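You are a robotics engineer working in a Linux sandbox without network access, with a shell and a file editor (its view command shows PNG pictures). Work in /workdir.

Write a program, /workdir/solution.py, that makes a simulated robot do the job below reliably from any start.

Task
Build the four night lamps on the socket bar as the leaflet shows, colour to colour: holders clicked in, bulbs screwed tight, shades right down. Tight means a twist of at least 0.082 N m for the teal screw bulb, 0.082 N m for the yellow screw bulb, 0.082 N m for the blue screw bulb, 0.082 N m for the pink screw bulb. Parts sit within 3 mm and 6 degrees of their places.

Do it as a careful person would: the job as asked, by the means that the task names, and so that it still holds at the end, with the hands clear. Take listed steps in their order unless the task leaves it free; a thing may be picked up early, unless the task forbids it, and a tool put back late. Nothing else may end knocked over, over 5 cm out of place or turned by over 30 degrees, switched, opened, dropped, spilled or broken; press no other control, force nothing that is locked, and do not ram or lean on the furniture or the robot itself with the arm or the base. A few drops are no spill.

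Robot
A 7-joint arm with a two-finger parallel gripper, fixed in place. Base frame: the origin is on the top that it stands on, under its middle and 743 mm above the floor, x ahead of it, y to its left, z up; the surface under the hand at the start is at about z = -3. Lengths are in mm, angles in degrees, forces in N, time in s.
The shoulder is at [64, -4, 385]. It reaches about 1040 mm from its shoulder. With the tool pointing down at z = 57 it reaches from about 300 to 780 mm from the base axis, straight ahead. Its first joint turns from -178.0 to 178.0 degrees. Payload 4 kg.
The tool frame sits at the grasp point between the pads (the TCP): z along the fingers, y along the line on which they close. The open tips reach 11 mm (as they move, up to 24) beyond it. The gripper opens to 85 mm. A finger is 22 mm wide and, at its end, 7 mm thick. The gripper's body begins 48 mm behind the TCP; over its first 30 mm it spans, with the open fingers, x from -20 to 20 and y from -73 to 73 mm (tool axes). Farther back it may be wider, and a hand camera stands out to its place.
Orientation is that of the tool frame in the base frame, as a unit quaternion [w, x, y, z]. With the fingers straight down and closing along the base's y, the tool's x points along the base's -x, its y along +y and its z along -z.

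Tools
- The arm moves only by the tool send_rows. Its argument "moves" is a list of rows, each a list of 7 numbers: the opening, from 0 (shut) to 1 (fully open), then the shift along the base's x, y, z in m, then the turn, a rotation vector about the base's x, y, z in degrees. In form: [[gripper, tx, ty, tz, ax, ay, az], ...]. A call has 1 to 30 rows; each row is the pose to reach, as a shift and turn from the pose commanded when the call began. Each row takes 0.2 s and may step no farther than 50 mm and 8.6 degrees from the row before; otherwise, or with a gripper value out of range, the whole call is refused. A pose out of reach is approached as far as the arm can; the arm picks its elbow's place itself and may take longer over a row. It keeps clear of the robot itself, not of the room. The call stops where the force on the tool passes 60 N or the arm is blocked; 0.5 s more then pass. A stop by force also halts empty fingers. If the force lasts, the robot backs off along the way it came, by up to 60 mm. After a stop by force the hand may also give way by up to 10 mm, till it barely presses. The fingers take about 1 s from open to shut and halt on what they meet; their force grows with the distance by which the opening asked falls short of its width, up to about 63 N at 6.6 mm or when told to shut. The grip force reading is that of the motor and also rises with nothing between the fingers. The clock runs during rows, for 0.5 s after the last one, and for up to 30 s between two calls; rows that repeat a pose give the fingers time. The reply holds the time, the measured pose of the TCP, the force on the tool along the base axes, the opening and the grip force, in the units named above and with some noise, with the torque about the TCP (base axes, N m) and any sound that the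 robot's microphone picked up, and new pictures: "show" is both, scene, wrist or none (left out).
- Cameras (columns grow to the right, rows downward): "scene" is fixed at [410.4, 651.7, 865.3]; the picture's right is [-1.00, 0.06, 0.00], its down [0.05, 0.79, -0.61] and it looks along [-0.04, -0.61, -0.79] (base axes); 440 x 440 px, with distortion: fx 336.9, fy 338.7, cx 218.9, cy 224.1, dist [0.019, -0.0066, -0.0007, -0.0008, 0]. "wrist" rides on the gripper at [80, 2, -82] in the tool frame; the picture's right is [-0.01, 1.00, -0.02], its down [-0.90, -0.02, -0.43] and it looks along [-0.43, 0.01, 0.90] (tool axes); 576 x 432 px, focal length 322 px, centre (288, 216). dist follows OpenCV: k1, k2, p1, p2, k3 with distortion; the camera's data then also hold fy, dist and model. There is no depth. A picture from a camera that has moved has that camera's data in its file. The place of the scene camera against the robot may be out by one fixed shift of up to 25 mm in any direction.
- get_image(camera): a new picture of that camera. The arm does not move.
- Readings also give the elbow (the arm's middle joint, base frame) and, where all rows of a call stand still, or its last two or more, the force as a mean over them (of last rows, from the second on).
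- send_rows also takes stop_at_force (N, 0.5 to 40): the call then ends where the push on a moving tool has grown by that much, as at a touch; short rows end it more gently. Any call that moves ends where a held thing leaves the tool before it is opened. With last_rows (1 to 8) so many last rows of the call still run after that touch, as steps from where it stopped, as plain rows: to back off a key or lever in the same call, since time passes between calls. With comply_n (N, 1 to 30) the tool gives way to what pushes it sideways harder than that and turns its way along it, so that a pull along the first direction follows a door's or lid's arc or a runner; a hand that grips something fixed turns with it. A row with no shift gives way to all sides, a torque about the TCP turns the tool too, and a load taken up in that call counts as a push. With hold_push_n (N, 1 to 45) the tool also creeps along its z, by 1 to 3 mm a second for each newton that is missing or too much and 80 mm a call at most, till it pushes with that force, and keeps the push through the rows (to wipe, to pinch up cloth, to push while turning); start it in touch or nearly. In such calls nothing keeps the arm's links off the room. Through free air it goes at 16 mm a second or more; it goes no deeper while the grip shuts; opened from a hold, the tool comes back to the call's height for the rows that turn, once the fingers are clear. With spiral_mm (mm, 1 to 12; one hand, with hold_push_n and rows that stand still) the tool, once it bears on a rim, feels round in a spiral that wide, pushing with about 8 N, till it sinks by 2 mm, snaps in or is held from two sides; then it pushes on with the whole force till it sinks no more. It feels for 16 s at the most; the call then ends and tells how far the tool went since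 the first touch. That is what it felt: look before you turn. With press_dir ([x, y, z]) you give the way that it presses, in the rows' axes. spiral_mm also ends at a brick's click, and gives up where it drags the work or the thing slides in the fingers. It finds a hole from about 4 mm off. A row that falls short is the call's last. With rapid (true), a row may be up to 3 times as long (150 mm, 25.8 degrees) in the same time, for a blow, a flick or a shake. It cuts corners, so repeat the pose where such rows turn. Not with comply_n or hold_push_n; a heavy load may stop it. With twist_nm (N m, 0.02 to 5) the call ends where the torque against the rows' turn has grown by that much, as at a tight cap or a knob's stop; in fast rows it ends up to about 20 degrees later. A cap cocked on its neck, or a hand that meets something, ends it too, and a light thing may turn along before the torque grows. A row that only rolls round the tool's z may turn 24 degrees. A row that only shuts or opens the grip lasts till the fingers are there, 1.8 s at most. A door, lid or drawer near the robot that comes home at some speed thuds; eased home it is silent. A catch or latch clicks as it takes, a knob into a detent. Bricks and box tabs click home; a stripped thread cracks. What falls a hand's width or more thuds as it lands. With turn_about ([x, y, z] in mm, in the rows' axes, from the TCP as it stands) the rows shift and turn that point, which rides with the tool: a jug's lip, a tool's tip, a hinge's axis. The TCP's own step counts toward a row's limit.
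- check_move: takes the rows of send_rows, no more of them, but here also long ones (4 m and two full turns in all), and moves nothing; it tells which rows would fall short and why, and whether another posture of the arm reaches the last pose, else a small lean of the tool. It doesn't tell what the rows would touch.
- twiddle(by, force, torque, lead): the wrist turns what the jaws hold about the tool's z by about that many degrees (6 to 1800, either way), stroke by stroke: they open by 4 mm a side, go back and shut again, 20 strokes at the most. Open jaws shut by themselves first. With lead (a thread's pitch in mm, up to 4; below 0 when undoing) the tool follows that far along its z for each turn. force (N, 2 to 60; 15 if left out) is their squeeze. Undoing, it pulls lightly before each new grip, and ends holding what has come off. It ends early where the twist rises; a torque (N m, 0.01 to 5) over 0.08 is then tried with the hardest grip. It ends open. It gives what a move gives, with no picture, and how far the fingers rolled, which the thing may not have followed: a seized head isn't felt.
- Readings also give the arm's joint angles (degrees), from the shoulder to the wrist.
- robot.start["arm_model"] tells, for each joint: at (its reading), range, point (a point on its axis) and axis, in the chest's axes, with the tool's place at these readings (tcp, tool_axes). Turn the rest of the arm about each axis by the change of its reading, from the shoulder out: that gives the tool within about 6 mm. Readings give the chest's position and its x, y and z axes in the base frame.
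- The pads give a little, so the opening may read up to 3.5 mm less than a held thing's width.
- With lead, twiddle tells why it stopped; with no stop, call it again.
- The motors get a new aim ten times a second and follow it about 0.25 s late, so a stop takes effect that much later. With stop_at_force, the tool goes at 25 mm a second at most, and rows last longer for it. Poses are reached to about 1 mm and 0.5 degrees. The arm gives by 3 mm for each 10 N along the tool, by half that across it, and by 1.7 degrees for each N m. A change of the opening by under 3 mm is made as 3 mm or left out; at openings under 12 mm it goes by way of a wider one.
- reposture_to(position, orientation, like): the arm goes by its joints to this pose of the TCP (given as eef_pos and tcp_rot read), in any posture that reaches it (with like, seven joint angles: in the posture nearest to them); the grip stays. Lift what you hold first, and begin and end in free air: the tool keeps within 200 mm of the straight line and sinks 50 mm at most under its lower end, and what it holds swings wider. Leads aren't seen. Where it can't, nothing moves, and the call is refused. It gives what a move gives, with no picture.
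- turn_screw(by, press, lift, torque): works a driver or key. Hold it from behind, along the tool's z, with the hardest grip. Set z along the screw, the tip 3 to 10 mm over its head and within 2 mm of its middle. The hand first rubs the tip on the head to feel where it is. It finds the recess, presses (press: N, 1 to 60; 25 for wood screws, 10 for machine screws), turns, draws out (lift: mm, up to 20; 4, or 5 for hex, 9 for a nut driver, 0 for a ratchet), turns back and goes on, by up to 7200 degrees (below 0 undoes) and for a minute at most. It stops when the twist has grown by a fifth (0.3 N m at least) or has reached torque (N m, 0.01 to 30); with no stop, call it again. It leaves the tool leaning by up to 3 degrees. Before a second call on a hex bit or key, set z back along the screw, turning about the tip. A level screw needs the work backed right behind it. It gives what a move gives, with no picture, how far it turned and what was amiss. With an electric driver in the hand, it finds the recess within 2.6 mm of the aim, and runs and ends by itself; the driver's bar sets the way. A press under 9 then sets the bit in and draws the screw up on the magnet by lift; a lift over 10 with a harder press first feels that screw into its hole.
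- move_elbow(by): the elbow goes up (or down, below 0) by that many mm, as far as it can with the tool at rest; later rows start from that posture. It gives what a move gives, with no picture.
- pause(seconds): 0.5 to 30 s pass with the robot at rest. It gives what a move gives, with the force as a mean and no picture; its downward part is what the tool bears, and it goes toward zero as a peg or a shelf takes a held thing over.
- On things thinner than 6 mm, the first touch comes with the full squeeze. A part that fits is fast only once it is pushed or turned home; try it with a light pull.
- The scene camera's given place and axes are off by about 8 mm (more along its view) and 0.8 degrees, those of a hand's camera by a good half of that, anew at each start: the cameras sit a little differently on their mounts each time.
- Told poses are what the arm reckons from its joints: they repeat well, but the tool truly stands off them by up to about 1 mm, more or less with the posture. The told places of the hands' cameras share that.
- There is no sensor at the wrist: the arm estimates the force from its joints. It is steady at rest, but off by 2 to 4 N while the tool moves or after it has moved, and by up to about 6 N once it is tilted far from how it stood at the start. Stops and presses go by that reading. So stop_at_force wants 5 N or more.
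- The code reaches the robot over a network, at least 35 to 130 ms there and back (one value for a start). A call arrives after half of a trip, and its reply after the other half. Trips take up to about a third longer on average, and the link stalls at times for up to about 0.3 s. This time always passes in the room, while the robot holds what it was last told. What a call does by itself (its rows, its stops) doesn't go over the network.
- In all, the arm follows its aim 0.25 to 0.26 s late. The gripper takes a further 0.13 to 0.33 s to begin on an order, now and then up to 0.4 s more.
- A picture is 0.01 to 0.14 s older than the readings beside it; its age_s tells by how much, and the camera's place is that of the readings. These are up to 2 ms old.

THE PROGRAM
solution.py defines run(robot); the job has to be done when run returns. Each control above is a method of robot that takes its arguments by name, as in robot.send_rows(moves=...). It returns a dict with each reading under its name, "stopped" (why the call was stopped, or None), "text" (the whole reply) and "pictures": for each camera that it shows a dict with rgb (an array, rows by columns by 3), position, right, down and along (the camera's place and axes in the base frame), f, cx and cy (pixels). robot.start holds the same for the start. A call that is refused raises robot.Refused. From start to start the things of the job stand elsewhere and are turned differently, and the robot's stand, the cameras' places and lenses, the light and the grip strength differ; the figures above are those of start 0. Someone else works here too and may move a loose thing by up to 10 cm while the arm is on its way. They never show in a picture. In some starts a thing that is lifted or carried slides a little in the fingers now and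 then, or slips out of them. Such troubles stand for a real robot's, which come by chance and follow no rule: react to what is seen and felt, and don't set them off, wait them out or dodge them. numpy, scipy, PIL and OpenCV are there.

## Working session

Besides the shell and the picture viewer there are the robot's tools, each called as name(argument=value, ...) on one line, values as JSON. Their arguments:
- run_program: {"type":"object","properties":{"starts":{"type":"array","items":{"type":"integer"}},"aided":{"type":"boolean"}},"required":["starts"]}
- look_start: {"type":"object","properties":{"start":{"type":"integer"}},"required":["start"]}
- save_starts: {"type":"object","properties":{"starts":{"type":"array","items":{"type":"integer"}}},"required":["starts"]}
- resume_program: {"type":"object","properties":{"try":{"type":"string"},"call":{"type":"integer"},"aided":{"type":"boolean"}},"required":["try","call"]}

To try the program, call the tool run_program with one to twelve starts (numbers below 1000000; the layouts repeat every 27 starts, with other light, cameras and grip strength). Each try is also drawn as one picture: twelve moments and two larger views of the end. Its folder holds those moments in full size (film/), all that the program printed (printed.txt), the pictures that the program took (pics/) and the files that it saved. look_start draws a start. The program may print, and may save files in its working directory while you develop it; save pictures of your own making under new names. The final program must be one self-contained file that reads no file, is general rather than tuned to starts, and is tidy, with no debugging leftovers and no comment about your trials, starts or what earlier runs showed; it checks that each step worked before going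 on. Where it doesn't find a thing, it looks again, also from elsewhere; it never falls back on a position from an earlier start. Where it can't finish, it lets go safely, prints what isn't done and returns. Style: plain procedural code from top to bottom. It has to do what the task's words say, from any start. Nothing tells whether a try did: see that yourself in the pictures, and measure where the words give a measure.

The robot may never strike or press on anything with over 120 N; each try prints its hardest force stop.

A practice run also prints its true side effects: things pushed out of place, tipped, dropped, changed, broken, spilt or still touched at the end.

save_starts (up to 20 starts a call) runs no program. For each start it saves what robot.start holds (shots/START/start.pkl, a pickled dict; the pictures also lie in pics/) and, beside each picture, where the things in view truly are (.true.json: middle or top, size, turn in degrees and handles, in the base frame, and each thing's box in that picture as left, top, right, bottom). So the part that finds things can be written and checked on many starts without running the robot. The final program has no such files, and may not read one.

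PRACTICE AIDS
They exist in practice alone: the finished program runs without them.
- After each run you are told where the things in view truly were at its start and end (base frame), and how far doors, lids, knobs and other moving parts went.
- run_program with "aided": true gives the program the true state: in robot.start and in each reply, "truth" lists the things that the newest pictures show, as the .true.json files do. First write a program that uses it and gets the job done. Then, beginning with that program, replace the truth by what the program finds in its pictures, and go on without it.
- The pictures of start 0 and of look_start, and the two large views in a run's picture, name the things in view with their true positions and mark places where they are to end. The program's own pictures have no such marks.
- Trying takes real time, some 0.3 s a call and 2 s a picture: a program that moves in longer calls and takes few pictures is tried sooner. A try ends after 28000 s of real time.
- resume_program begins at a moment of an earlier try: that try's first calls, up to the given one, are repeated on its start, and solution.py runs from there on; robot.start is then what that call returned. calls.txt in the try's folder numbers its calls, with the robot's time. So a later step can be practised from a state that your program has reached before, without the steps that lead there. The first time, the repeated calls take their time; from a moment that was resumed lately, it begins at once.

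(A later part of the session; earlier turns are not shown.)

```bash
cd /workdir && cat src/30_space.py src/40_motion.py
```

```text
# ---------------------------------------------------------------- room for the arm

def fingertip(gap):
    """How far the fingertips reach beyond the TCP at an opening."""
    return np.sqrt(57.15 ** 2 - (gap / 2 - 5.2) ** 2) - 32.5


def pad_points(gap):
    """The fingers' ends as balls without a radius, in the tool frame."""
    rim = [(x, 0) for x in (-11, -5.5, 0, 5.5, 11)] + [(x, z) for x in (-11, 11) for z in (6, 12, 19, 27, 37)]
    points = [(x, y, z) for x, z in rim for y in (0, 7.5)]
    points += [(x, y, z) for x in (-7, 7) for y, z in ((10, 6), (12.5, 12), (14.5, 19), (15, 27), (15, 35))]
    return np.array([(x, side * (gap / 2 + y), fingertip(gap) - z, 0.0) for x, y, z in points for side in (-1, 1)])


def hand_balls(w, gap):
    """The hand behind the pads as balls (x, y, z, radius) in the tool frame."""
    half, tip = gap / 2, fingertip(gap)
    inner = np.linspace((half + 7.6, tip - 44.5), (13.2, -77.5), 4)[:3]
    outer = np.linspace((half + 25.6, tip - 51), (55 + 7 * gap / WIDE, -63 - 24 * gap / WIDE), 3)
    balls = [(0, 0, -100, 38), (0, 0, -125, 42), (-43, 0, -115, 24), (-43, 0, -140, 24)]
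    balls += [(0, 0, z, 48) for z in (-165, -200, -235, -270, -310)]
    balls += [(58, y, -158, 22) for y in (-30, 0, 30)]
    balls.append((*place(w["mount"], (0, 0, -22)), 27))
    for side in (-1, 1):
        balls += [(x, side * y, z, 8) for y, z in inner for x in (-12, 12)]
        balls += [(x, side * y, z, 8) for y, z in outer for x in (-7, 7)]
        balls.append((0, side * 22, -87, 26))
    return np.array(balls, float)


def block(frame, low, high, is_round=False):
    """An obstacle: a box in a frame, or the cylinder along z that fills it."""
    low, high = np.asarray(low, float), np.asarray(high, float)
    return frame @ pose((low + high) / 2), (high - low) / 2, is_round


def blocks(w, thing, frame):
    return [block(frame, np.multiply(low, w["scale"]), np.multiply(high, w["scale"]), thing[0] in ("holder", "bulb"))
            for low, high in BOXES[thing[0]]]


def stand():
    """The robot's own foot, and the pole on it."""
    return [block(pose(), (-100, -135, -20), (135, 220, 115)), block(pose(), (-95, 140, 0), (-5, 230, 1200), True)]


def surroundings(w, without=()):
    """All obstacles, save the things named and the one in the fingers."""
    return w["fixtures"] + [obstacle for thing, frame in w["at"].items() if thing != w["held"] and thing not in without
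                            for obstacle in blocks(w, thing, frame)]


def screened(points, eyes, obstacles):
    """Whether the lines of sight between points and eyes pass through an obstacle's box."""
    hit = np.zeros(np.broadcast_shapes(points.shape, eyes.shape)[:-1], bool)
    for frame, half, _ in obstacles:
        start, way = (points - frame[:3, 3]) @ frame[:3, :3], (eyes - points) @ frame[:3, :3] + 1e-9
        a, b = (-half - start) / way, (half - start) / way
        hit |= np.maximum(np.minimum(a, b).max(axis=-1), 0) < np.minimum(np.maximum(a, b).min(axis=-1), 1)
    return hit


def room_at(points, obstacles, radii=0.0):
    """The distance of balls round points from the nearest obstacle, negative inside one and AMPLE at the most."""
    room, far = np.full(points.shape[:-1], AMPLE), AMPLE + np.max(radii)
    if not room.size:
        return room
    corners = cuboid(points.reshape(-1, 3).min(axis=0), points.reshape(-1, 3).max(axis=0))
    for frame, half, is_round in obstacles:
        bounds = (corners - frame[:3, 3]) @ frame[:3, :3]
        if np.any(bounds.min(axis=0) > half + far) or np.any(bounds.max(axis=0) < -half - far):
            continue
        local = np.abs((points - frame[:3, 3]) @ frame[:3, :3])
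        z = local[..., 2] - half[2]
        if is_round:
            x, y = np.hypot(local[..., 0], local[..., 1]) - half[0], -1e3
        else:
            x, y = local[..., 0] - half[0], local[..., 1] - half[1]
        outside = np.sqrt(np.maximum(x, 0) ** 2 + np.maximum(y, 0) ** 2 + np.maximum(z, 0) ** 2)
        room = np.minimum(room, outside + np.minimum(np.maximum(np.maximum(x, y), z), 0) - radii)
    return room


def room_for(poses, balls, obstacles):
    """For each pose, the least room that a set of balls riding on it has."""
    poses = np.asarray(poses).reshape(-1, 4, 4)
    centres = balls[:, :3] @ poses[:, :3, :3].transpose(0, 2, 1) + poses[:, None, :3, 3]
    return room_at(centres, obstacles, balls[:, 3]).min(axis=1)


def posture(tools):
    """For tool poses, with the elbow up: stretch, wrist bend, wrist twist, wrist and forearm direction."""
    tools = np.asarray(tools).reshape(-1, 4, 4)
    wrist = tools[:, :3, 3] - HAND * tools[:, :3, 2]
    span = wrist - SHOULDER
    stretch = np.linalg.norm(span, axis=1)
    outward = unit(span * (1, 1, 0))
    corner = np.clip((stretch ** 2 + FOREARM ** 2 - UPPER_ARM ** 2) / (2 * stretch * FOREARM), -1, 1)
    slope = (np.arcsin(span[:, 2] / stretch) - np.arccos(corner))[:, None]
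    forearm = outward * np.cos(slope) + UP * np.sin(slope)
    back = UP * np.cos(slope) - outward * np.sin(slope)
    relative = np.stack([back, np.cross(forearm, back), forearm], axis=1) @ tools[:, :3, :3]
    bend = np.degrees(np.arccos(np.clip(relative[:, 2, 2], -1, 1)))
    twist = np.degrees(np.arctan2(relative[:, 1, 0] - relative[:, 0, 1], relative[:, 0, 0] + relative[:, 1, 1]))
    return stretch, bend, twist, wrist, forearm


def strain(tools):
    """How awkward tool poses are for the arm: 0 when easy, infinite when out of reach."""
    stretch, bend, twist, wrist, _ = posture(tools)
    sweep = bearing((wrist - SHOULDER).T)
    radius = np.linalg.norm((wrist - SHOULDER)[:, :2], axis=1)
    cost = (np.abs(twist) / 100) ** 4 + np.maximum(0, stretch - 690) / 30 + np.maximum(0, 275 - stretch) / 25
    reached = ((stretch > NEAREST) & (stretch < FARTHEST) & (radius > 190) & (bend < 110)
               & (np.abs(twist) < 150) & (sweep > -140) & (sweep < 95))
    return np.where(reached, cost, np.inf)


def arm_room(w, tools, gap, obstacles):
    """For each tool pose, the room left for the hand's body and the forearm."""
    wrist, forearm = posture(tools)[3:]
    along = wrist[:, None] - forearm[:, None] * np.array([60.0, 120.0, 180.0])[:, None]
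    return np.minimum(room_for(tools, hand_balls(w, gap), obstacles), room_at(along, obstacles, 55).min(axis=1))


def total_room(w, tools, gap, obstacles):
    """The room left for all that moves, with what the fingers hold."""
    room = np.minimum(arm_room(w, tools, gap, obstacles), room_for(tools, pad_points(gap), obstacles))
    if w["held"]:
        room = np.minimum(room, room_for(np.asarray(tools) @ w["in_hand"], BALLS[w["held"][0]] * w["scale"], obstacles))
    return room


def to_polar(tool):
    """A tool pose as the wrist's sweep and radius, the TCP's height, the lean and the spin."""
    span = tool[:3, 3] - HAND * tool[:3, 2] - SHOULDER
    local = turn(-UP * bearing(span)) @ tool[:3, :3]
    lean = unit(np.cross(-UP, local[:, 2])) * angle_between(-UP, local[:, 2])
    spin = bearing(turn(-lean) @ local[:, 0])
    return np.array([bearing(span), np.hypot(span[0], span[1]), tool[2, 3], lean[0], lean[1], spin])


def from_polar(polar):
    sweep, radius, height, lean_x, lean_y, spin = polar
    rotation = turn(UP * sweep) @ turn((lean_x, lean_y, 0)) @ turn(UP * spin) @ FINGERS_DOWN
    position = SHOULDER + radius * heading(sweep) + HAND * rotation[:, 2]
    return pose((position[0], position[1], height), rotation)


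def arc(start, goal):
    """A path round the robot's column on which the last joint keeps inside its range."""
    a, b = to_polar(start), to_polar(goal)
    for polar, twist in zip((a, b), posture([start, goal])[2]):
        polar[5] = wrap(polar[5] + twist) - twist
    count = int(np.max(np.abs(b - a) / (3, 20, 20, 4, 4, 8))) + 2
    return [from_polar(polar) for polar in np.linspace(a, b, count)]


def line(start, goal):
    count = int(max(distance(start, goal) / 15, np.linalg.norm(turn_between(start, goal)) / 4)) + 2
    return [blend(start, goal, share) for share in np.linspace(0, 1, count)]


def raised(tool, height, radius=np.inf):
    """The pose lifted to a height and drawn in to a radius, as far as the arm allows it."""
    polar = to_polar(tool)
    if height <= polar[2] and radius >= polar[1]:
        return tool
    polar[2] = max(polar[2], height)
    rise = polar[2] - HAND * tool[2, 2] - SHOULDER[2]
    polar[1] = np.clip(min(polar[1], radius), np.sqrt(max((NEAREST + 1) ** 2 - rise ** 2, 0)),
                       np.sqrt((FARTHEST - 1) ** 2 - rise ** 2))
    return from_polar(polar)


def route(w, start, goal, gap):
    """The lowest free way between two poses, as legs: up, in, across, out and down."""
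    obstacles = surroundings(w)
    margins = np.minimum(total_room(w, [start, goal], gap, obstacles) - 2.5, 8)
    for height, radius in itertools.product(np.arange(min(start[2, 3], goal[2, 3]), 480, 20), (np.inf, 440, 320)):
        corners = [raised(start, height), raised(start, height, radius), raised(goal, height, radius), raised(goal, height)]
        up, down, across = line(start, corners[0]), line(corners[-1], goal), list(map(arc, corners, corners[1:]))
        if all(total_room(w, leg, gap, obstacles).min() > margin
               for leg, margin in zip((sum(across, []), up, down), (16, *margins))):
            return [up, *across, down]
    return None


def arm_at(w, joints):
    """The tool pose at some joint angles, with a point on each joint's axis and that axis."""
    model, frame, points, axes = w["robot"].start["arm_model"], w["chest"], [], []
    for point, axis, change in zip(np.array(model["point"]), np.array(model["axis"]), joints - model["at"]):
        points.append(place(frame, point))
        axes.append(frame[:3, :3] @ axis)
        frame = frame @ turned_about(np.eye(4), point, axis * change)
    return frame @ pose(model["tcp"], np.transpose(model["tool_axes"])), np.array(points), np.array(axes)


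def links_keep_clear(w, path):
    """Whether upper arm and forearm keep off the fixtures along a path, if the joints move as little as they can."""
    joints, links = np.array(w["joints"], float), []
    for goal in np.repeat(path, 2, axis=0):
        tool, points, axes = arm_at(w, joints)
        slopes = np.hstack([np.cross(axes, tool[:3, 3] - points) / 1000, axes])
        miss = np.append((goal - tool)[:3, 3] / 1000, np.radians(turn_between(tool, goal)))
        joints += np.degrees(slopes @ np.linalg.solve(slopes.T @ slopes + 1e-4 * np.eye(6), miss))
        links.append(np.vstack([np.linspace(points[2], points[3], 4), np.linspace(points[3], points[5], 7)]))
    room = room_at(np.array(links), w["fixtures"], 48).min(axis=1)
    return room.min() > min(5, room[0] - 3)


# ---------------------------------------------------------------- moving

def note(w, reply):
    """Keeps the readings of a reply."""
    q = reply["tcp_rot"]
    w["tool"] = pose(reply["eef_pos"], Rotation.from_quat([q[1], q[2], q[3], q[0]]).as_matrix())
    w["gap"], w["joints"], w["reply"] = reply["finger_gap"], reply["joint angles"], reply
    w["force"] = np.array(reply["force"], float)
    w["heard"] += str(reply.get("heard", ""))
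    return reply


def as_rows(w, poses):
    rows, before = [], np.zeros(3)
    for goal in poses:
        vector = turn_between(w["aim"], goal)
        before = min((vector, vector - 360 * unit(vector)), key=lambda choice: np.linalg.norm(choice - before))
        rows.append([float(np.clip(w["opening"] / WIDE, 0, 1)), *((goal - w["aim"])[:3, 3] / 1000).tolist(), *before.tolist()])
    return rows


def send(w, poses, **options):
    """Runs through poses, one to a row, and keeps track of the commanded pose."""
    for first in range(0, len(poses), 30):
        batch = poses[first:first + 30]
        reply = note(w, w["robot"].send_rows(moves=as_rows(w, batch), **options))
        if reply["stopped"] or "hold_push_n" in options:
            w["aim"] = w["tool"]
            break
        w["aim"] = batch[-1]
    LOG(w, "send", len(poses), options)  #DEV
    return reply


def paced(path, pace):
    """Spreads rows along a path, at most pace mm apart, with a soft start and stop."""
    steps = [max(distance(a, b) / pace, np.linalg.norm(turn_between(a, b)) / 8.0) for a, b in zip(path, path[1:])]
    marks = np.concatenate([[0], np.cumsum(steps)])
    if marks[-1] < 1e-3:
        return []
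    speeds = np.ones(int(np.ceil(marks[-1] + 1.1)))
    speeds[0], speeds[-1] = 0.5, 0.4
    where = np.interp(np.cumsum(speeds) / speeds.sum() * marks[-1], marks, np.arange(len(path)))
    index = np.minimum(where.astype(int), len(path) - 2)
    return [blend(path[i], path[i + 1], at - i) for i, at in zip(index, where)]


def agree(w):
    """In free air the tool stands where it is commanded: evens out any drift between the two."""
    drifted = distance(w["aim"], w["tool"]) > 1.8 or np.linalg.norm(turn_between(w["aim"], w["tool"])) > 1
    w["aim"] = blend(w["aim"], w["tool"], 1.0 if drifted else 0.35)


def slide(w, goal, pace=12.0, **options):
    """Moves the tool along a straight line."""
    return send(w, paced([w["aim"], goal], pace) or [goal], **options)


def ease_off(w, unloaded):
    """Gives way to what presses on the tool, so that nothing springs when the fingers open."""
    for _ in range(4):
        push = w["force"] - unloaded
        if np.linalg.norm(push) < 6:
            break
        send(w, [shifted(w["aim"], 0.25 * push)] * 2)
    w["aim"] = w["tool"]


def set_opening(w, opening):
    w["opening"] = opening
    return send(w, [w["aim"]])


def within_reach(w, *paths):
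    """Asks the arm whether it can follow paths, one after the other, from where it stands."""
    if not links_keep_clear(w, [tool for path in paths for tool in path]):
        LOG(w, "links not clear")  #DEV
        return False
    stride = sum(map(len, paths)) // (29 - len(paths)) + 1
    try:
        answer = w["robot"].check_move(moves=as_rows(w, [tool for path in paths for tool in path[::-stride][::-1]]))
    except w["robot"].Refused:
        import traceback; LOG(w, traceback.format_exc()[-200:])  #DEV
        return False
    if "fall short" in answer["text"]: LOG(w, answer["text"])  #DEV
    return "fall short" not in answer["text"]


def travel(w, goal, opening=None):
    """Takes the tool to a pose through free air."""
    if opening is not None:
        w["opening"] = opening
    legs = route(w, w["aim"], goal, max(w["gap"], w["opening"]))
    if legs is None:
        raise Setback("no free way for the arm")
    rows = [row for leg in legs for row in paced(leg, 28.0 if w["held"] else 42.0)] + [goal]
    reply = send(w, rows)
    agree(w)
    if reply["stopped"] or distance(w["tool"], goal) > 12 or np.linalg.norm(turn_between(w["tool"], goal)) > 4:
        raise Setback("the arm did not get there (%s)" % (reply["stopped"] or "out of reach"))


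def straighten(w):
    """The elbow drifts aside as the tool moves about: brings it up again, and unwinds the wrist."""
    if abs(w["joints"][2]) > 30:
        note(w, w["robot"].move_elbow(by=300))
        LOG(w, "elbow", w["joints"], distance(w["aim"], w["tool"]))  #DEV
    if abs(w["joints"][2]) > 50 or abs(w["joints"][4]) > 125:
        high = raised(w["aim"], w["table"] + 350, 320)
        legs, sweep = route(w, w["aim"], high, w["gap"]), np.clip(to_polar(high)[0], -60, 50)
        if legs and not send(w, [row for leg in legs for row in paced(leg, 42)] + [high])["stopped"]:
            rest = from_polar((sweep, 320, high[2, 3], 0, -20, 0))
            try:
                note(w, w["robot"].reposture_to(
                    position=rest[:3, 3].tolist(), like=[float(sweep), 5, 0, 115, 0, 40, 0],
                    orientation=np.roll(Rotation.from_matrix(rest[:3, :3]).as_quat(), 1).tolist()))
            except w["robot"].Refused:
                import traceback; LOG(w, traceback.format_exc()[-200:])  #DEV
                print("The arm keeps its posture.")
            LOG(w, "reposture", w["joints"])  #DEV
        w["aim"] = w["tool"]
```

```bash
cd /workdir && cat src/45_looking.py src/50_grips.py
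```

```text
# ---------------------------------------------------------------- looking

SIGHTS = np.array([UP] + [turn(slant * heading(a)) @ UP for slant in (14, 28, 42) for a in range(0, 360, 30)])


def picture(w):
    reply = w["robot"].get_image(camera="wrist")
    KEEP(w, reply)  #DEV
    return develop(w, as_shot(w, reply["pictures"]["wrist"]))


def viewpoints(w, target, directions, dislikes, span):
    """Tool poses that show a point from one of some directions, the best first."""
    spins = np.array([turn(UP * spin) @ FINGERS_DOWN @ swing((-0.25, 0, 1), UP) for spin in range(0, 360, 20)])
    tools = np.tile(np.eye(4), (4, len(directions), len(spins), 1, 1))
    extras = np.array([0, 35, 80, 150])[:, None, None]
    tools[..., :3, :3] = np.array([swing(UP, direction) for direction in directions])[:, None] @ spins
    tools[..., :3, 3] = target + directions[:, None] * (span + extras[..., None]) - tools[..., :3, :3] @ w["mount"][:3, 3]
    change = np.linalg.norm(tools[..., :3, :3] - w["aim"][:3, :3], axis=(-2, -1))
    costs = extras / 30 + dislikes[:, None] + change / 2 + (angle_between(tools[..., :3, 2], -UP) / 40) ** 2
    tools = tools.reshape(-1, 4, 4)
    costs = costs.ravel() + strain(tools)
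    tools = tools[np.argsort(costs)[:min(600, np.isfinite(costs).sum())]]
    return tools[total_room(w, tools, WIDE, surroundings(w)) > 18]


def view(w, target, dislikes, span):
    """Goes to look at a point and returns the picture. The dislikes weigh the SIGHTS against each other."""
    straighten(w)
    for tool in viewpoints(w, target, SIGHTS, dislikes, span)[:50:5]:
        legs = route(w, w["aim"], tool, WIDE)
        if legs and within_reach(w, sum(legs, [])):
            travel(w, tool, WIDE)
            return picture(w)
    raise Setback("no place to look from")


def look_around(w, thing, target, count, slant):
    """Close pictures of a point from different sides, with as little in the way as can be."""
    around = target + np.array([14 * heading(a) for a in range(0, 360, 60)])
    in_the_way = screened(around, target + 170 * SIGHTS[:, None], surroundings(w, [(kind, thing[1]) for kind in KINDS]))
    dislikes = np.abs(angle_between(SIGHTS, UP) - slant) / 8 + 6 * in_the_way.mean(axis=1)
    shots = []
    for _ in range(count):
        shots.append(view(w, target, dislikes, 210 if thing[0] == "shade" else 170))
        dislikes = dislikes + np.maximum(0, 45 - angle_between(SIGHTS, camera(w, shots[-1])[:3, 3] - target)) / 6
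    return shots


def survey(w):
    """Pictures of the whole work area from high up."""
    shots = []
    for sweep, spin in [(70, -50), (45, -30), (50, 15), (78, 55)] + [(sweep, 70) for sweep in range(56, -77, -22)]:
        lean = 10 * heading(spin)
        travel(w, from_polar((sweep, 350, 410, lean[1], -8 - lean[0], spin)), WIDE)
        shots.append(picture(w))
    return shots


def take_stock(w, shots):
    """Notes where the table, the leaflet, the rack and the parts are."""
    w["table"] = w["at"][BAR][2, 3] - BAR_HEIGHT * w["scale"]
    for shot in shots:
        develop(w, shot)
    map_table(w, shots)
    w["at"][RACK], w["leaflet"] = find_rack(w, shots), find_leaflet(w, shots)
    w["fixtures"] = [block(pose(w["table"] * UP), (-2000, -2000, -500), (2000, 2000, 0)), w["leaflet"], *walls(w), *stand()]
    for thing in itertools.product(("shade", "holder", "bulb"), w["order"]):
        for frame, _ in candidates(w, shots, thing)[:1]:
            w["at"][thing] = frame


def get_bearings(w):
    """Finds everything, and measures the camera's place on the hand by the rings on the bar."""
    shots = survey(w)
    pixels = np.vstack([shot["raw"][::3, ::3].reshape(-1, 3) for shot in shots])
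    pixels = pixels[pixels.max(axis=1) < 250]
    w["white"] = np.median(pixels[pixels.min(axis=1) >= np.percentile(pixels.min(axis=1), 92)], axis=0)
    views = [(shot, develop(w, shot)["labels"]) for shot in shots]
    bar, w["scale"] = find_bar(w, shots)
    w["at"][BAR] = bar = fit(w, views, BAR, bar, CALIBRATING, (14, 8, 4, 0, 0))[0]
    take_stock(w, shots)
    far = -np.sign(bar[:3, 0] @ (SHOULDER - bar[:3, 3]))
    for along, lean_x, lean_y in ((100, 0.5, 0), (0, -0.45, 0.1), (50, 0, 0.4), (90, 0, -0.4), (-60, 0, 0)):
        direction = bar[:3, :3] @ (far * lean_x, lean_y, 1)
        shot = view(w, place(bar, (far * along, 0, 0)), angle_between(SIGHTS, direction) / 6, 170)
        views.append((shot, shot["labels"]))
    w["at"][BAR], agreement = fit(w, views, BAR, bar, CALIBRATING, (12, 10, 8, 6, 4, 0, 0))
    LOG(w, "calibrated", agreement, w["scale"], (inverse(w["told mount"]) @ w["mount"])[:3, 3]); ERR(w, BAR)  #DEV
    if agreement < 0.55:
        raise Setback("the pictures of the bar do not agree")
    take_stock(w, shots)


def follow_bar(w, shots, guess=None):
    """The bar lies loose: measures it anew, and moves what stands on it along."""
    before = w["at"][BAR]
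    guess = before if guess is None else guess
    guess = shifted(guess, (w["table"] + BAR_HEIGHT * w["scale"] - guess[2, 3]) * UP)
    bar, agreement = fit(w, [(shot, labels_for(w, shot, BAR)) for shot in shots], BAR, guess, (5, 5, 0.3, 0, 0, 2))
    LOG(w, "bar", agreement, (bar - before)[:3, 3], turn_between(before, bar)[2]); ERR(w, BAR, bar)  #DEV
    w["bar lost"] = agreement < 0.4
    if w["bar lost"]:
        raise Setback("the socket bar is not where it was")
    for thing in [thing for thing in w["at"] if thing[0] in KINDS and at_socket(w, thing)]:
        w["at"][thing] = bar @ inverse(before) @ w["at"][thing]
    w["at"][BAR] = bar


def home(w, thing):
    return shifted(socket(w, thing[1]), HOME[thing[0]] * w["scale"] * UP)


def at_socket(w, thing):
    offset = inverse(home(w, thing)) @ w["at"][thing]
    return np.hypot(*offset[:2, 3]) < 7 and abs(offset[2, 3]) < 11 and angle_between(offset[:3, 2], UP) < 15


def search(w, thing):
    """Yields points where a part may be: where it was, then what shows from higher up, farther and farther off."""
    last = w["at"].get(thing, w["at"][BAR])[:3, 3]
    if thing in w["at"]:
        yield last
    corners = np.pad(w["table edge"], ((0, 0), (0, 1)))
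    sides = [np.outer(np.arange(100, np.linalg.norm(side), 210), unit(side)) for side in corners[[1, 3]] - corners[0]]
    targets = [corners[0] + a + b for a in sides[0] for b in sides[1]] + [last * (1, 1, 0)]
    for target in sorted(targets, key=lambda target: np.linalg.norm(target - last)):
        try:
            shot = view(w, target, angle_between(SIGHTS, UP) / 20, 330)
        except Setback:
            continue
        for frame, _ in candidates(w, [shot], thing)[:2]:
            yield frame[:3, 3]


def settled(w, shots, thing, frame):
    """Adds what an outline does not tell: a part's height in the rack, and which way a holder's pins stand."""
    kind, rack = thing[0], w["at"][RACK]
    if kind != "shade" and angle_between(frame[:3, 2], UP) < 8:
        lift = w["table"] + IN_RACK[kind] * w["scale"] - frame[2, 3]
        frame = pose(frame[:3, 3] + (abs(lift) < 4) * lift * UP, swing(UP, frame[:3, 2]) @ rack[:3, :3])
    elif kind == "holder":
        towards_pins = unit(UP - 0.7 * unit(frame[:3, 2] * (1, 1, 0)))
        frame = with_pins(w, shots + [view(w, frame[:3, 3], angle_between(SIGHTS, towards_pins) / 8, 170)], frame)
    return frame


def inspect(w, thing):
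    """Looks closely at a part, wherever it is, and notes its pose and that of its neighbours."""
    if thing in w["at"] and at_socket(w, thing):
        shots = look_around(w, thing, w["at"][thing][:3, 3], 2, 42)
        follow_bar(w, shots)
        leeway = (3, 3, 5, 2, 2, 5) if thing[0] == "shade" else (1, 1, 5, 0.3, 0.3, 0)
        frame, agreement = fit(w, [(shot, labels_for(w, shot, thing)) for shot in shots], thing, w["at"][thing], leeway)
        LOG(w, "seated", thing, agreement, (inverse(home(w, thing)) @ frame)[:3, 3]); ERR(w, thing, frame)  #DEV
        if agreement > 0.45:
            w["at"][thing] = frame
            return
    for point in search(w, thing):
        for _ in range(3):
            shots = look_around(w, thing, point, 3, 28)
            found = candidates(w, shots, thing)
            if found and found[0][1] > 0.6 and np.linalg.norm(found[0][0][:3, 3] - point) < 45:
                note_neighbours(w, shots, point)
                w["at"][thing] = settled(w, shots, thing, found[0][0])
                ERR(w, thing)  #DEV
                return
            found = candidates(w, shots[-1:], thing)
            if not found or np.linalg.norm(found[0][0][:3, 3] - point) < 10:
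                break
            point = found[0][0][:3, 3]
    w["at"].pop(thing, None)
    raise Setback("it is nowhere to be seen")


def note_neighbours(w, shots, point):
    """Updates the rack and the loose parts that show near a point."""
    if np.linalg.norm(w["at"][RACK][:3, 3] - point) < 200:
        rack, agreement = fit(w, [(shot, labels_for(w, shot, RACK)) for shot in shots], RACK, w["at"][RACK], FLAT)
        if agreement > 0.45:
            w["at"][RACK] = rack
    for thing in itertools.product(KINDS, w["order"]):
        if thing not in w["at"] or not at_socket(w, thing):
            for frame, agreement in candidates(w, shots, thing)[:1]:
                if agreement > 0.7 and np.linalg.norm(frame[:3, 3] - point) < 130:
                    w["at"][thing] = frame


# ---------------------------------------------------------------- choosing a grip
# A grip is (tool pose in the part's frame, width, cost); it may be turned about the part's axis.

def grip_at(lean, point, beyond, width, roll=0):
    """The tool pose, leaning from a part's axis, whose fingertips reach so far beyond a point."""
    rotation = turn((0, lean, 0)) @ FINGERS_DOWN @ turn(UP * roll)
    return pose(point + (beyond - fingertip(width)) * rotation[:, 2], rotation)


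def building_grips(w, kind):
    """Grips with which a part can be set in: a holder's neck, a bulb's glass, a shade between its corner posts."""
    scale, width, grips = w["scale"], WIDTH[kind] * w["scale"], []
    for lean in (0, 11, -11, 18, -18, 24, -24, 30, -30, 38, -38, 46, -46, 54, -54, 64, -64):
        sine, cosine = np.sin(np.radians(abs(lean))), np.cos(np.radians(lean))
        if kind == "shade" and abs(lean) <= 30:
            depth = (26 - 0.3 * abs(lean)) * scale
            tip = np.array([-np.sign(lean) * depth * sine / cosine / 2, 0, 32 * scale - depth + 11 * sine])
            grips.append((grip_at(lean, tip, 0, width), width, (lean / 25) ** 2))
        elif kind != "shade":
            lowest = 0 if kind == "holder" else -10 - 5 * sine
            for beyond in (9, 6, 3) if abs(lean) > 20 else (9,):
                point = (lowest * scale + beyond * cosine + 11 * sine) * UP
                grips.append((grip_at(lean, point, beyond, width), width, (lean / 42) ** 2 + (9 - beyond) / 6 * sine))
    return grips


def moving_grips(w, kind):
    """Grips that only have to carry a part to a better place: across its middle, or from end to end."""
    low, high = np.array(ENDS[kind]) * w["scale"]
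    waists = {"holder": ((-4.5, 38.8), (12, 28.8)), "bulb": ((-1, 26), (8, 26), (-11, 26))}[kind]
    grips = []
    for beyond, cost in ((10, 0), (6, 0.7), (3, 2)):
        for (height, width), lean, side in itertools.product(np.array(waists) * w["scale"], range(45, 136, 15), (-1, 1)):
            grips.append((grip_at(side * lean, height * UP, beyond, width), width, cost + abs(height + 3) / 12))
        for lean, roll, aside in itertools.product((78, 90, 102), (80, 90, 100, -80, -90, -100), (-6, -3, 0, 3, 6)):
            grip = grip_at(lean, (low + high) / 2 * UP, beyond + 1, high - low, roll) @ pose((aside, 0, 0))
            grips.append((grip, high - low, 1 + cost + (abs(lean - 90) + abs(abs(roll) - 90) + abs(aside)) / 8))
    return grips


def hardship(w, tools, lifts, width, opening, obstacles):
    """The cost of gripping or letting go at tool poses that are come to from a lift away; infinite where it can't be."""
    costs = (strain(tools) + strain(shifted(tools, lifts))) / 2 + (angle_between(tools[:, :3, 2], -UP) / 65) ** 4
    for share, gap in ((0, width), (0, opening), (0.4, opening), (1, opening)):
        some = np.flatnonzero(costs < 12)
        moved = shifted(tools, share * lifts)[some]
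        pads, arm = room_for(moved, pad_points(gap), obstacles), arm_room(w, moved, gap, obstacles)
        costs[some] += np.where((pads < 1.2) | (arm < 4), np.inf, np.maximum(0, 4 - pads) / 4 + np.maximum(0, 18 - arm) / 20)
    return np.where(costs < 12, costs, np.inf)


def way_in(frame, tools):
    """From where the open fingers come down on a part without brushing it."""
    if angle_between(frame[:3, 2], UP) < 30:
        return np.broadcast_to(APPROACH * frame[:3, 2], tools[..., :3, 1].shape)
    return APPROACH * unit(UP - tools[..., 2:3, 1] * tools[..., :3, 1])


def taking(w, thing, frame, grips):
    """For grips of one width, each turned all round a part: tool poses in its frame, their costs and openings."""
    count, width = 4 if thing[0] == "shade" else 36, grips[0][1]
    turns = np.array([pose(rotation=turn(UP * a)) for a in np.arange(count) * 360 / count])
    holds = (turns @ np.array([grip for grip, _, _ in grips])[:, None]).reshape(-1, 4, 4)
    picks, obstacles, plays = frame @ holds, surroundings(w, [thing]), np.array([18, 10, 5])
    costs = np.array([hardship(w, picks, way_in(frame, picks), width, width + play, obstacles) + (18 / play - 1)
                      for play in plays])
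    return holds, costs.min(axis=0).reshape(-1, count) + [[cost] for _, _, cost in grips], width + plays[costs.argmin(axis=0)]


def plans(w, thing, frame, target, grips, symmetry):
    """Ways to take a part from a pose to a target, as (cost, pick, put, width, opening), the best first."""
    result = []
    for width in {width for _, width, _ in grips}:
        holds, costs, openings = taking(w, thing, frame, [grip for grip in grips if grip[1] == width])
        picks, puts, count = frame @ holds, target @ holds, costs.shape[1]
        putting, needed = np.full(len(puts), np.inf), np.repeat(np.isfinite(costs).any(axis=1), count)
        putting[needed] = hardship(w, puts[needed], 70 * UP, width, width + RELEASE[thing[0]], surroundings(w, [thing]))
        for steps in range(0, count, count // symmetry):
            partners = np.roll(np.arange(len(puts)).reshape(-1, count), steps, axis=1).ravel()
            totals = costs.ravel() + putting[partners] + np.linalg.norm((picks - puts[partners])[:, :3, :3], axis=(1, 2)) / 6
            result += [(totals[i], picks[i], puts[partners[i]], width, openings[i]) for i in np.flatnonzero(np.isfinite(totals))]
    return sorted(result, key=lambda plan: plan[0])


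def plans_to_build(w, thing, frame):
    return plans(w, thing, frame, home(w, thing), building_grips(w, thing[0]), SYMMETRY[thing[0]])


def workable(w, thing, choices):
    """The first of some plans that the arm can follow all the way, or None."""
    bad_picks, bad_puts = [], []
    for cost, pick, put, width, opening in choices:
        if len(bad_picks) + len(bad_puts) > 14:
            break
        if any(np.linalg.norm((tool - bad)[:3, :3]) < 0.35 for tool, bads in ((pick, bad_picks), (put, bad_puts)) for bad in bads):
            continue
        there = route(w, w["aim"], shifted(pick, way_in(w["at"][thing], pick)), opening)
        back = route(w, shifted(pick, APPROACH * UP), shifted(put, 70 * UP), width)
        if not there or not within_reach(w, sum(there, []), [pick]):
            bad_picks.append(pick)
        elif not back or not within_reach(w, sum(there, []), [pick], sum(back, []), [put]):
            bad_puts.append(put)
        else:
            LOG(w, "plan", cost, "of", len(choices), "pick", to_polar(pick).round(), "put", to_polar(put).round(), width, opening)  #DEV
            return cost, pick, put, width, opening
    return None


def free_spots(w, thing):
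    """Yields a few points on bare table, well away from all things and handy for the arm."""
    points = np.dstack([MAP_CELLS, np.full(MAP_CELLS.shape[:2], w["table"])])
    room = np.minimum(w["bare"], 130)
    for other, frame in w["at"].items():
        if other != thing:
            room = np.minimum(room, np.linalg.norm(MAP_CELLS - frame[:2, 3], axis=2) - 35)
    outward = (points - SHOULDER).transpose(2, 0, 1)
    worth = (room - 0.5 * np.abs(np.hypot(outward[0], outward[1]) - 450) - 3 * np.maximum(0, np.abs(bearing(outward)) - 70)
             - 0.3 * np.abs(bearing(outward) - to_polar(w["aim"])[0]) - 500 * (room < 45))
    for _ in range(3):
        spot = points[np.unravel_index(np.argmax(worth), worth.shape)]
        yield spot
        worth -= 300 * (np.linalg.norm(points - spot, axis=2) < 110)


def resting(w, kind, rotation, spot):
    """The pose of a part, turned so, that just clears the table at a spot."""
    points = np.vstack(SHAPES[kind] + [lathe((5, ENDS[kind][0]))]) * w["scale"]
    return pose(spot + (1 - (points @ rotation[2]).min()) * UP, rotation)


def plan_to_move(w, thing, limit):
    """A plan that lays a part down in the open, so that building it in from there costs less than a limit."""
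    kind, frame = thing[0], w["at"][thing]
    grips = [grip for grip in moving_grips(w, kind) if np.isfinite(taking(w, thing, frame, [grip])[1]).any()]
    for spot in free_spots(w, thing) if grips else ():
        layings, choices = [], []
        for azimuth, roll in itertools.product(range(0, 360, 45), (0, 45, 90, 135) if kind == "holder" else (0,)):
            rotation = turn(UP * azimuth) @ turn((0, 105 if kind == "holder" else 90, 0)) @ turn(UP * roll)
            laid = resting(w, kind, rotation, spot)
            layings += [(plan[0], laid) for plan in plans_to_build(w, thing, laid)[:1] if plan[0] < limit]
        for cost, laid in sorted(layings, key=lambda laying: laying[0])[:10]:
            choices += [(cost + plan[0], *plan[1:]) for plan in plans(w, thing, frame, laid, grips, SYMMETRY[kind])]
        plan = workable(w, thing, sorted(choices, key=lambda plan: plan[0]))
        if plan:
            return plan
    return None


def strokes(w, thing):
    """Arcs of tool poses, clockwise round a bulb in its holder, the handiest first."""
    width, obstacles, result = WIDTH["bulb"] * w["scale"], surroundings(w, [thing]), []
    for lean in (0, 14, -14, 22, -22, 30, -30, 38, -38):
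        grip = grip_at(lean, (2 + 0.04 * abs(lean)) * UP, 11, width)
        tools = np.array([home(w, thing) @ pose(rotation=turn(-UP * a)) @ grip for a in range(0, 720, 5)])
        costs = hardship(w, tools, APPROACH * UP, width, width + 16, obstacles)
        for sweep in (180, 140, 110, 85, 60, 40):
            worst = sliding_window_view(costs, sweep // 5 + 1).max(axis=1)
            first = np.argmin(worst)
            if np.isfinite(worst[first]):
                result.append((worst[first] + (lean / 30) ** 2 + 150 / sweep, list(tools[first:first + sweep // 5 + 1])))
    return [tools for _, tools in sorted(result, key=lambda entry: entry[0])]
```

```bash
cd /workdir && cat src/60_job.py dev/devlog.py dev/build.py
```

```text
# ---------------------------------------------------------------- handling the parts

def take(w, thing, pick, width, opening):
    """Grips a part, after a last look that it is still there, and lifts it."""
    frame = w["at"][thing]
    travel(w, shifted(pick, way_in(frame, pick)), opening)
    shot = picture(w)
    seen, agreement = fit(w, [(shot, labels_for(w, shot, thing))], thing, frame, (1, 1, 0.2, 0, 0, 0), (4, 0, 0))
    LOG(w, "last look", agreement, (seen - frame)[:3, 3]); ERR(w, thing)  #DEV
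    if agreement < 0.3 or distance(seen, frame) > 3:
        raise Setback("it has moved")
    reply = slide(w, pick, 5, stop_at_force=12)
    if reply["stopped"] and distance(w["tool"], pick) > 2:
        raise Setback("the fingers met something")
    set_opening(w, width - SQUEEZE[thing[0]])
    send(w, [w["aim"]])
    if not width - 4 < w["gap"] < width + 3.5:
        raise Setback("the fingers did not close on it squarely")
    w["held"], w["in_hand"] = thing, inverse(pick) @ frame
    w["in_hand"][:3, 3] += (inverse(w["tool"]) @ pick)[:3, 3] * (1, 0, 1)
    if slide(w, shifted(w["aim"], APPROACH * UP), 8)["stopped"]:
        raise Setback("it did not come up")
    agree(w)


def let_go(w, opening, rise=APPROACH):
    """Opens the fingers where they are and draws them up."""
    if w["held"]:
        w["at"][w["held"]], w["held"] = w["tool"] @ w["in_hand"], None
    set_opening(w, min(opening, WIDE))
    agree(w)
    slide(w, shifted(w["aim"], rise * UP))
    agree(w)


def lay_down(w, put):
    """Sets the held part down on the table, by touch."""
    travel(w, shifted(put, 25 * UP))
    unloaded = w["force"]
    if slide(w, put, 3, stop_at_force=9)["stopped"]:
        ease_off(w, unloaded)
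    let_go(w, w["gap"] + 10)


def height_left(w):
    """How far the held part still is above its home."""
    return (w["tool"] @ w["in_hand"] - home(w, w["held"]))[2, 3]


def over_home(w, yaw, height):
    """The tool pose that has the held part so far above its home."""
    return home(w, w["held"]) @ pose(height * UP, turn(UP * yaw)) @ inverse(w["in_hand"])


def line_up(w, yaw):
    """Looks at the socket and at how the part sits in the fingers, then holds it just over the socket."""
    thing, clear = w["held"], CLEAR[w["held"][0]] * w["scale"]
    asides = np.array([far * heading(a) for far in (1, 30, 60) for a in range(0, 360, 45)])
    tools = shifted(np.tile(over_home(w, yaw, clear + 25), (len(asides), 1, 1)), asides)
    parts = (tools @ w["in_hand"])[:, :3, 3]
    sight = unit(parts[0] - (tools[0] @ w["mount"])[:3, 3])
    backdrop = np.linalg.norm(np.cross(socket(w, thing[1])[:3, 3] + 10 * UP - parts, sight), axis=1)
    costs = strain(tools) + np.linalg.norm(asides, axis=1) / 40 + np.maximum(0, 55 - backdrop) / 10
    travel(w, tools[np.argmin(costs + 20 * (total_room(w, tools, w["gap"], surroundings(w)) < 8))])
    shot = picture(w)
    sit_in_hand(w, shot)
    follow_bar(w, [shot])
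    goal, lamp = over_home(w, yaw, 0), [(kind, thing[1]) for kind in KINDS]
    if arm_room(w, [goal], w["gap"], surroundings(w, lamp)) < 1 or not within_reach(w, [goal]):
        raise Setback("it has slid too far in the fingers")
    if send(w, paced([w["aim"], shifted(goal, (clear + 20) * UP), shifted(goal, (clear + 4) * UP)], 10))["stopped"]:
        raise Setback("it did not get over the socket")
    agree(w)


def sit_in_hand(w, shot):
    """Checks by a picture whether the held part has slid, and notes where to."""
    thing, tool = w["held"], shot["tool"]
    views = [(shot, labels_for(w, shot, thing))]
    _, as_it_was = fit(w, views, thing, tool @ w["in_hand"], (0.05, 0.2, 0.05, 0, 0, 0), (0, 0), tool[:3, :3])
    frame, agreement = fit(w, views, thing, tool @ w["in_hand"], (3, 0.3, 3, 0, 1, 0), axes=tool[:3, :3])
    LOG(w, "in hand", as_it_was, agreement, (inverse(tool) @ frame - w["in_hand"])[:3, 3], turn_between(w["in_hand"], inverse(tool) @ frame)); ERR(w, thing, tool @ w["in_hand"]); ERR(w, thing, frame)  #DEV
    if agreement > max(0.35, as_it_was + 0.1):
        w["in_hand"] = inverse(tool) @ frame


def set_in(w, yaw):
    """Lowers the held part into its place, feeling for the way in, and lets go; a holder is pressed home first."""
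    kind = w["held"][0]
    inside = INSIDE[kind] * w["scale"]
    for twist in (0, 6, -6, 12, -12) if kind == "holder" else (0, 0, 0):
        line_up(w, yaw + twist)
        unloaded, w["heard"] = w["force"], ""
        slide(w, over_home(w, yaw + twist, SET_DOWN[kind]), 4 if kind == "shade" else 2.5, stop_at_force=10)
        LOG(w, "lowered", height_left(w), w["force"] - unloaded)  #DEV
        if is_holding(w) and height_left(w) > inside:
            send(w, [w["aim"]] * 5, hold_push_n=12, spiral_mm=4, press_dir=[0, 0, -1])
            LOG(w, "spiralled", height_left(w), w["force"] - unloaded)  #DEV
        if not is_holding(w):
            raise Setback("it slipped out of the fingers")
        if height_left(w) < inside:
            if kind == "holder":
                press(w, unloaded)
            elif kind == "shade":
                slide(w, over_home(w, yaw, -0.5), 1.5)
            ease_off(w, unloaded)
            let_go(w, w["gap"] + RELEASE[kind])
            return
        slide(w, shifted(w["aim"], (CLEAR[kind] * w["scale"] + 20 - height_left(w)) * UP))
        agree(w)
    raise Setback("it does not go in")


def press(w, unloaded):
    """Pushes the held holder down till it clicks."""
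    for push in (25, 45):
        if "snap" not in w["heard"]:
            send(w, [w["aim"]] * 8, hold_push_n=push, press_dir=[0, 0, -1])
    LOG(w, "pressed", height_left(w), w["force"] - unloaded, w["heard"])  #DEV
    if "snap" in w["heard"] or (w["force"] - unloaded)[2] > 38:
        w["fast"].add(w["held"])


def press_again(w, thing):
    """Takes a holder that stands in its socket by the neck and presses it home."""
    frame = w["at"][thing]
    plan = workable(w, thing, plans(w, thing, frame, frame, building_grips(w, "holder"), 1))
    if not plan:
        raise Setback("no room for the fingers")
    _, pick, _, width, opening = plan
    travel(w, shifted(pick, APPROACH * UP), opening)
    if slide(w, pick, 5, stop_at_force=12)["stopped"]:
        raise Setback("the fingers met something")
    unloaded = w["force"]
    set_opening(w, width - SQUEEZE["holder"])
    w["held"], w["in_hand"], w["heard"] = thing, inverse(w["tool"]) @ frame, ""
    press(w, unloaded)
    ease_off(w, unloaded)
    let_go(w, opening)


def twist_on(w, point):
    """The torque that the tool bears about the upright through a point."""
    return w["reply"]["wrist_torque"][2] + np.cross(w["tool"][:3, 3] - point, w["force"])[2] / 1000


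def screw_in(w, thing):
    """Turns a bulb stroke by stroke with a light grip, till it twice holds against more than the twist asked for."""
    width, axis = WIDTH["bulb"] * w["scale"], home(w, thing)[:3, 3]
    for stroke in strokes(w, thing)[:20]:
        legs = route(w, w["aim"], shifted(stroke[0], APPROACH * UP), width + 16)
        if legs and within_reach(w, sum(legs, []), stroke, stroke[::-1]):
            break
    else:
        raise Setback("no room to turn it")
    travel(w, shifted(stroke[0], APPROACH * UP), width + 16)
    if slide(w, stroke[0], 5, stop_at_force=12)["stopped"]:
        raise Setback("the fingers met something")
    sweep, held_against = 5 * (len(stroke) - 1), 0
    thread_left = 360 * (w["at"][thing][2, 3] - axis[2] - 1) / (PITCH * w["scale"])
    sinking = list(shifted(np.array(stroke), np.outer(np.linspace(0.5, 0.5 + PITCH * sweep / 360, len(stroke)), -UP)))
    for turned in range(0, 1500, sweep):
        set_opening(w, width - 3.2 - max(0, turned - 800) / 250)
        if send(w, [w["aim"]] + paced(sinking, 10) + sinking[-1:] * 2)["stopped"]:
            raise Setback("the stroke was stopped")
        twist = twist_on(w, axis)
        set_opening(w, width + 9)
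        send(w, [w["aim"]])
        twist -= twist_on(w, axis)
        LOG(w, "stroke", turned + sweep, "twist %.3f" % twist)  #DEV
        held_against = held_against + 1 if twist > 1.4 * TIGHT and turned + sweep > thread_left else 0
        if held_against == 2:
            w["fast"].add(thing)
            break
        send(w, paced(stroke[::-1], 10))
    let_go(w, width + 12)
    w["at"][thing] = home(w, thing)


def bring(w, thing):
    """Sets a loose part in its place; if it lies too awkwardly for that, lays it down handier."""
    direct = workable(w, thing, plans_to_build(w, thing, w["at"][thing]))
    detour = None if direct and direct[0] < 5 else plan_to_move(w, thing, direct[0] - 2.5 if direct else np.inf)
    if not direct and not detour:
        raise Setback("there is no way to grip it")
    _, pick, put, width, opening = detour or direct
    take(w, thing, pick, width, opening)
    if detour:
        lay_down(w, put)
    else:
        set_in(w, bearing((inverse(home(w, thing)) @ put @ w["in_hand"])[:3, 0]))


def is_holding(w):
    return w["gap"] > w["opening"] + 1.5


def recover(w):
    """After a setback: puts down what the fingers still hold, and gets them clear."""
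    if w["held"] and is_holding(w):
        slide(w, raised(w["aim"], w["aim"][2, 3] + 30))
        agree(w)
        spot, part = next(free_spots(w, w["held"])), w["aim"] @ w["in_hand"]
        rotation = turn(UP * (bearing(spot - SHOULDER) - bearing(part[:3, 3] - SHOULDER))) @ part[:3, :3]
        lay_down(w, resting(w, w["held"][0], rotation, spot) @ inverse(w["in_hand"]))
    elif w["held"]:
        fallen, w["held"] = w["held"], None
        w["at"][fallen] = pose((*w["tool"][:2, 3], w["table"] + 20), LYING[0])
    if w["gap"] < WIDE - 5:
        let_go(w, w["gap"] + 10 * is_holding(w))
    if w["bar lost"]:
        shots = survey(w)
        follow_bar(w, shots, find_bar(w, shots)[0])


# ---------------------------------------------------------------- the job

def is_built(w, thing):
    """Whether a part was last seen in its place and, unless it is a shade, was felt to be fast."""
    if thing not in w["at"]:
        return False
    offset = inverse(home(w, thing)) @ w["at"][thing]
    if thing[0] == "shade":
        sits = abs(wrap(bearing(offset[:3, 0]), 90)) < 4 and angle_between(offset[:3, 2], UP) < 4
    else:
        sits = thing in w["fast"]
    return sits and np.linalg.norm(offset[:3, 3]) < (2.0 if thing[0] == "shade" else 2.6)


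def name(thing):
    return "%s %s" % (COLOURS[thing[1]], thing[0])


def build(w, thing, rounds):
    """Looks at a part and does what it still needs, till it is seen to be built in."""
    for left in range(rounds, -1, -1):
        try:
            LOG(w, "=====", name(thing), left)  #DEV
            if w["upset"]:
                recover(w)
                w["upset"] = False
            inspect(w, thing)
            if is_built(w, thing) or not left:
                return
            w["fast"].discard(thing)
            straighten(w)
            if thing[0] == "shade" or not at_socket(w, thing):
                bring(w, thing)
            elif thing[0] == "holder":
                press_again(w, thing)
            else:
                screw_in(w, thing)
        except (Setback, w["robot"].Refused) as setback:
            print("%s: %s" % (name(thing), setback))
            LOG(w, "SETBACK", setback)  #DEV
            w["upset"] = True
        except Exception:  #DEV
            import traceback; LOG(w, "CRASH", traceback.format_exc()); w["upset"] = True; return  #DEV


def new_world(robot):
    w = {"robot": robot, "heard": "", "held": None, "opening": WIDE, "at": {}, "fast": set(), "scale": 1.0,
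         "table": 0.0, "white": np.full(3, 200.0), "fixtures": stand(), "bar lost": False, "upset": False}
    note(w, robot.start)
    w["aim"], w["chest"] = w["tool"], pose(robot.start["chest position"], np.transpose(robot.start["chest axes"]))
    w["mount"] = w["told mount"] = inverse(w["tool"]) @ camera_pose(robot.start["pictures"]["wrist"])
    return w


def run(robot):
    w = new_world(robot)
    get_bearings(w)
    for step, kind in enumerate(KINDS):
        ready = [(kind, colour) for colour in w["order"] if step == 0 or is_built(w, (KINDS[step - 1], colour))]
        ready.sort(key=lambda thing: w["at"].get(thing, pose())[2, 2] > 0.7)
        for thing in ready * 2:
            if not is_built(w, thing):
                build(w, thing, 5)
    undone = [name(thing) for thing in itertools.product(KINDS, w["order"]) if not is_built(w, thing)]
    view(w, w["at"][BAR][:3, 3], angle_between(SIGHTS, UP) / 20, 360)
    FINAL(w)  #DEV
    print("Not done: " + ", ".join(undone) if undone else "All four lamps are built.")




import pickle as _pk, time as _tm
_T0=_tm.time(); _N=[0]; _F=[None]
def _out(*a):
    if _F[0] is None: _F[0]=open('log.txt','w'); np.set_printoptions(suppress=True,linewidth=250)
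    print(*a,file=_F[0],flush=True)
def LOG(w,*a):
    if a and isinstance(a[0],str) and a[0]=='send':
        r=w['reply']
        _out('    . t%.0f n%d'%(r['time_s'],a[1]),a[2] or '',r['eef_pos'],'e',np.round(w['tool'][:3,3]-w['aim'][:3,3],1),'J',[int(j) for j in w['joints']],'F',r['force'],'T',r['wrist_torque'][2],'g%.1f'%w['opening'],r['finger_gap'],r['gripper_force'],r.get('heard') or '',(r['stopped'] or '')[:60],_inhand(w))
    else:
        _out('  # [%.0f|%.0f|%.0f|p%d]'%(w['reply']['time_s'] if 'reply' in w else 0,_tm.time()-_T0,_tm.process_time(),_N[0]),*[np.round(x,2) if isinstance(x,(np.ndarray,float)) else x for x in a])
def KEEP(w,reply):
    _N[0]+=1
    c={k:v for k,v in reply['pictures']['wrist'].items()}
    c['rgb']=cv2.imencode('.png',c['rgb'])[1]
    _pk.dump(dict(cam=c,truth=reply.get('truth'),tool=w['tool'],gap=w['gap'],time=w['reply']['time_s'],state={k:v for k,v in w.items() if k not in('robot','reply','truth','bare')}),open('p%03d.pkl'%_N[0],'wb'))
    w['truth']={**w.get('truth',{}),**{x['name']:x for x in reply.get('truth') or [] if 'size' in x}}
_NAME={'holder':'plug-in holder','bulb':'screw bulb','shade':'mini shade'}; _OFF={'holder':8.5,'bulb':9.7,'shade':0,'bar':16}
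def _tn(t): return 'socket bar' if t[0]=='bar' else COLOURS[t[1]]+' '+_NAME[t[0]]
def ERR(w,t,f=None):
    x=w.get('truth',{}).get(_tn(t)); f=w['at'][t] if f is None else f
    if x: _out('      ERR',t,'at',f[:3,3].round(),'err',np.round(place(f,(0,0,-_OFF[t[0]]*w['scale']))-x['centre'],1),'tilt %.1f/%d'%(angle_between(f[:3,2],UP),x['tilt']),'yawerr %.1f'%wrap(bearing(f[:3,0])-x['yaw'],90 if t[0]=='shade' else 180) if t[0]!='bulb' else '')
    elif t!=BAR: _out('      AT',t,f[:3,3].round(),'tilt %.1f'%angle_between(f[:3,2],UP))
def FINAL(w):
    LOG(w,'FINAL')
def _inhand(w):
    t=w['held']
    for x in (w['reply'].get('truth') or []) if t else []:
        if x['name']==_tn(t) and 'size' in x:
            f=w['tool']@w['in_hand']; return 'IH %s t%.0f/%d'%(np.round((x['centre']-place(f,(0,0,-_OFF[t[0]]*w['scale'])))@w['tool'][:3,:3],1),angle_between(f[:3,2],UP),x['tilt'])
    return ''
import glob,sys,re
src=''.join(open(f).read() for f in sorted(glob.glob('/workdir/src/[0-9]*.py')))
if 'final' in sys.argv: src=''.join(l for l in src.splitlines(True) if '#DEV' not in l)
else:
    src+=open('/workdir/dev/devlog.py').read()
    for f in sys.argv[1:]: src+='\n'+open(f).read()
open('/workdir/solution.py','w').write(src); compile(src,'solution.py','exec'); print(len(src.splitlines()),'lines')
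```

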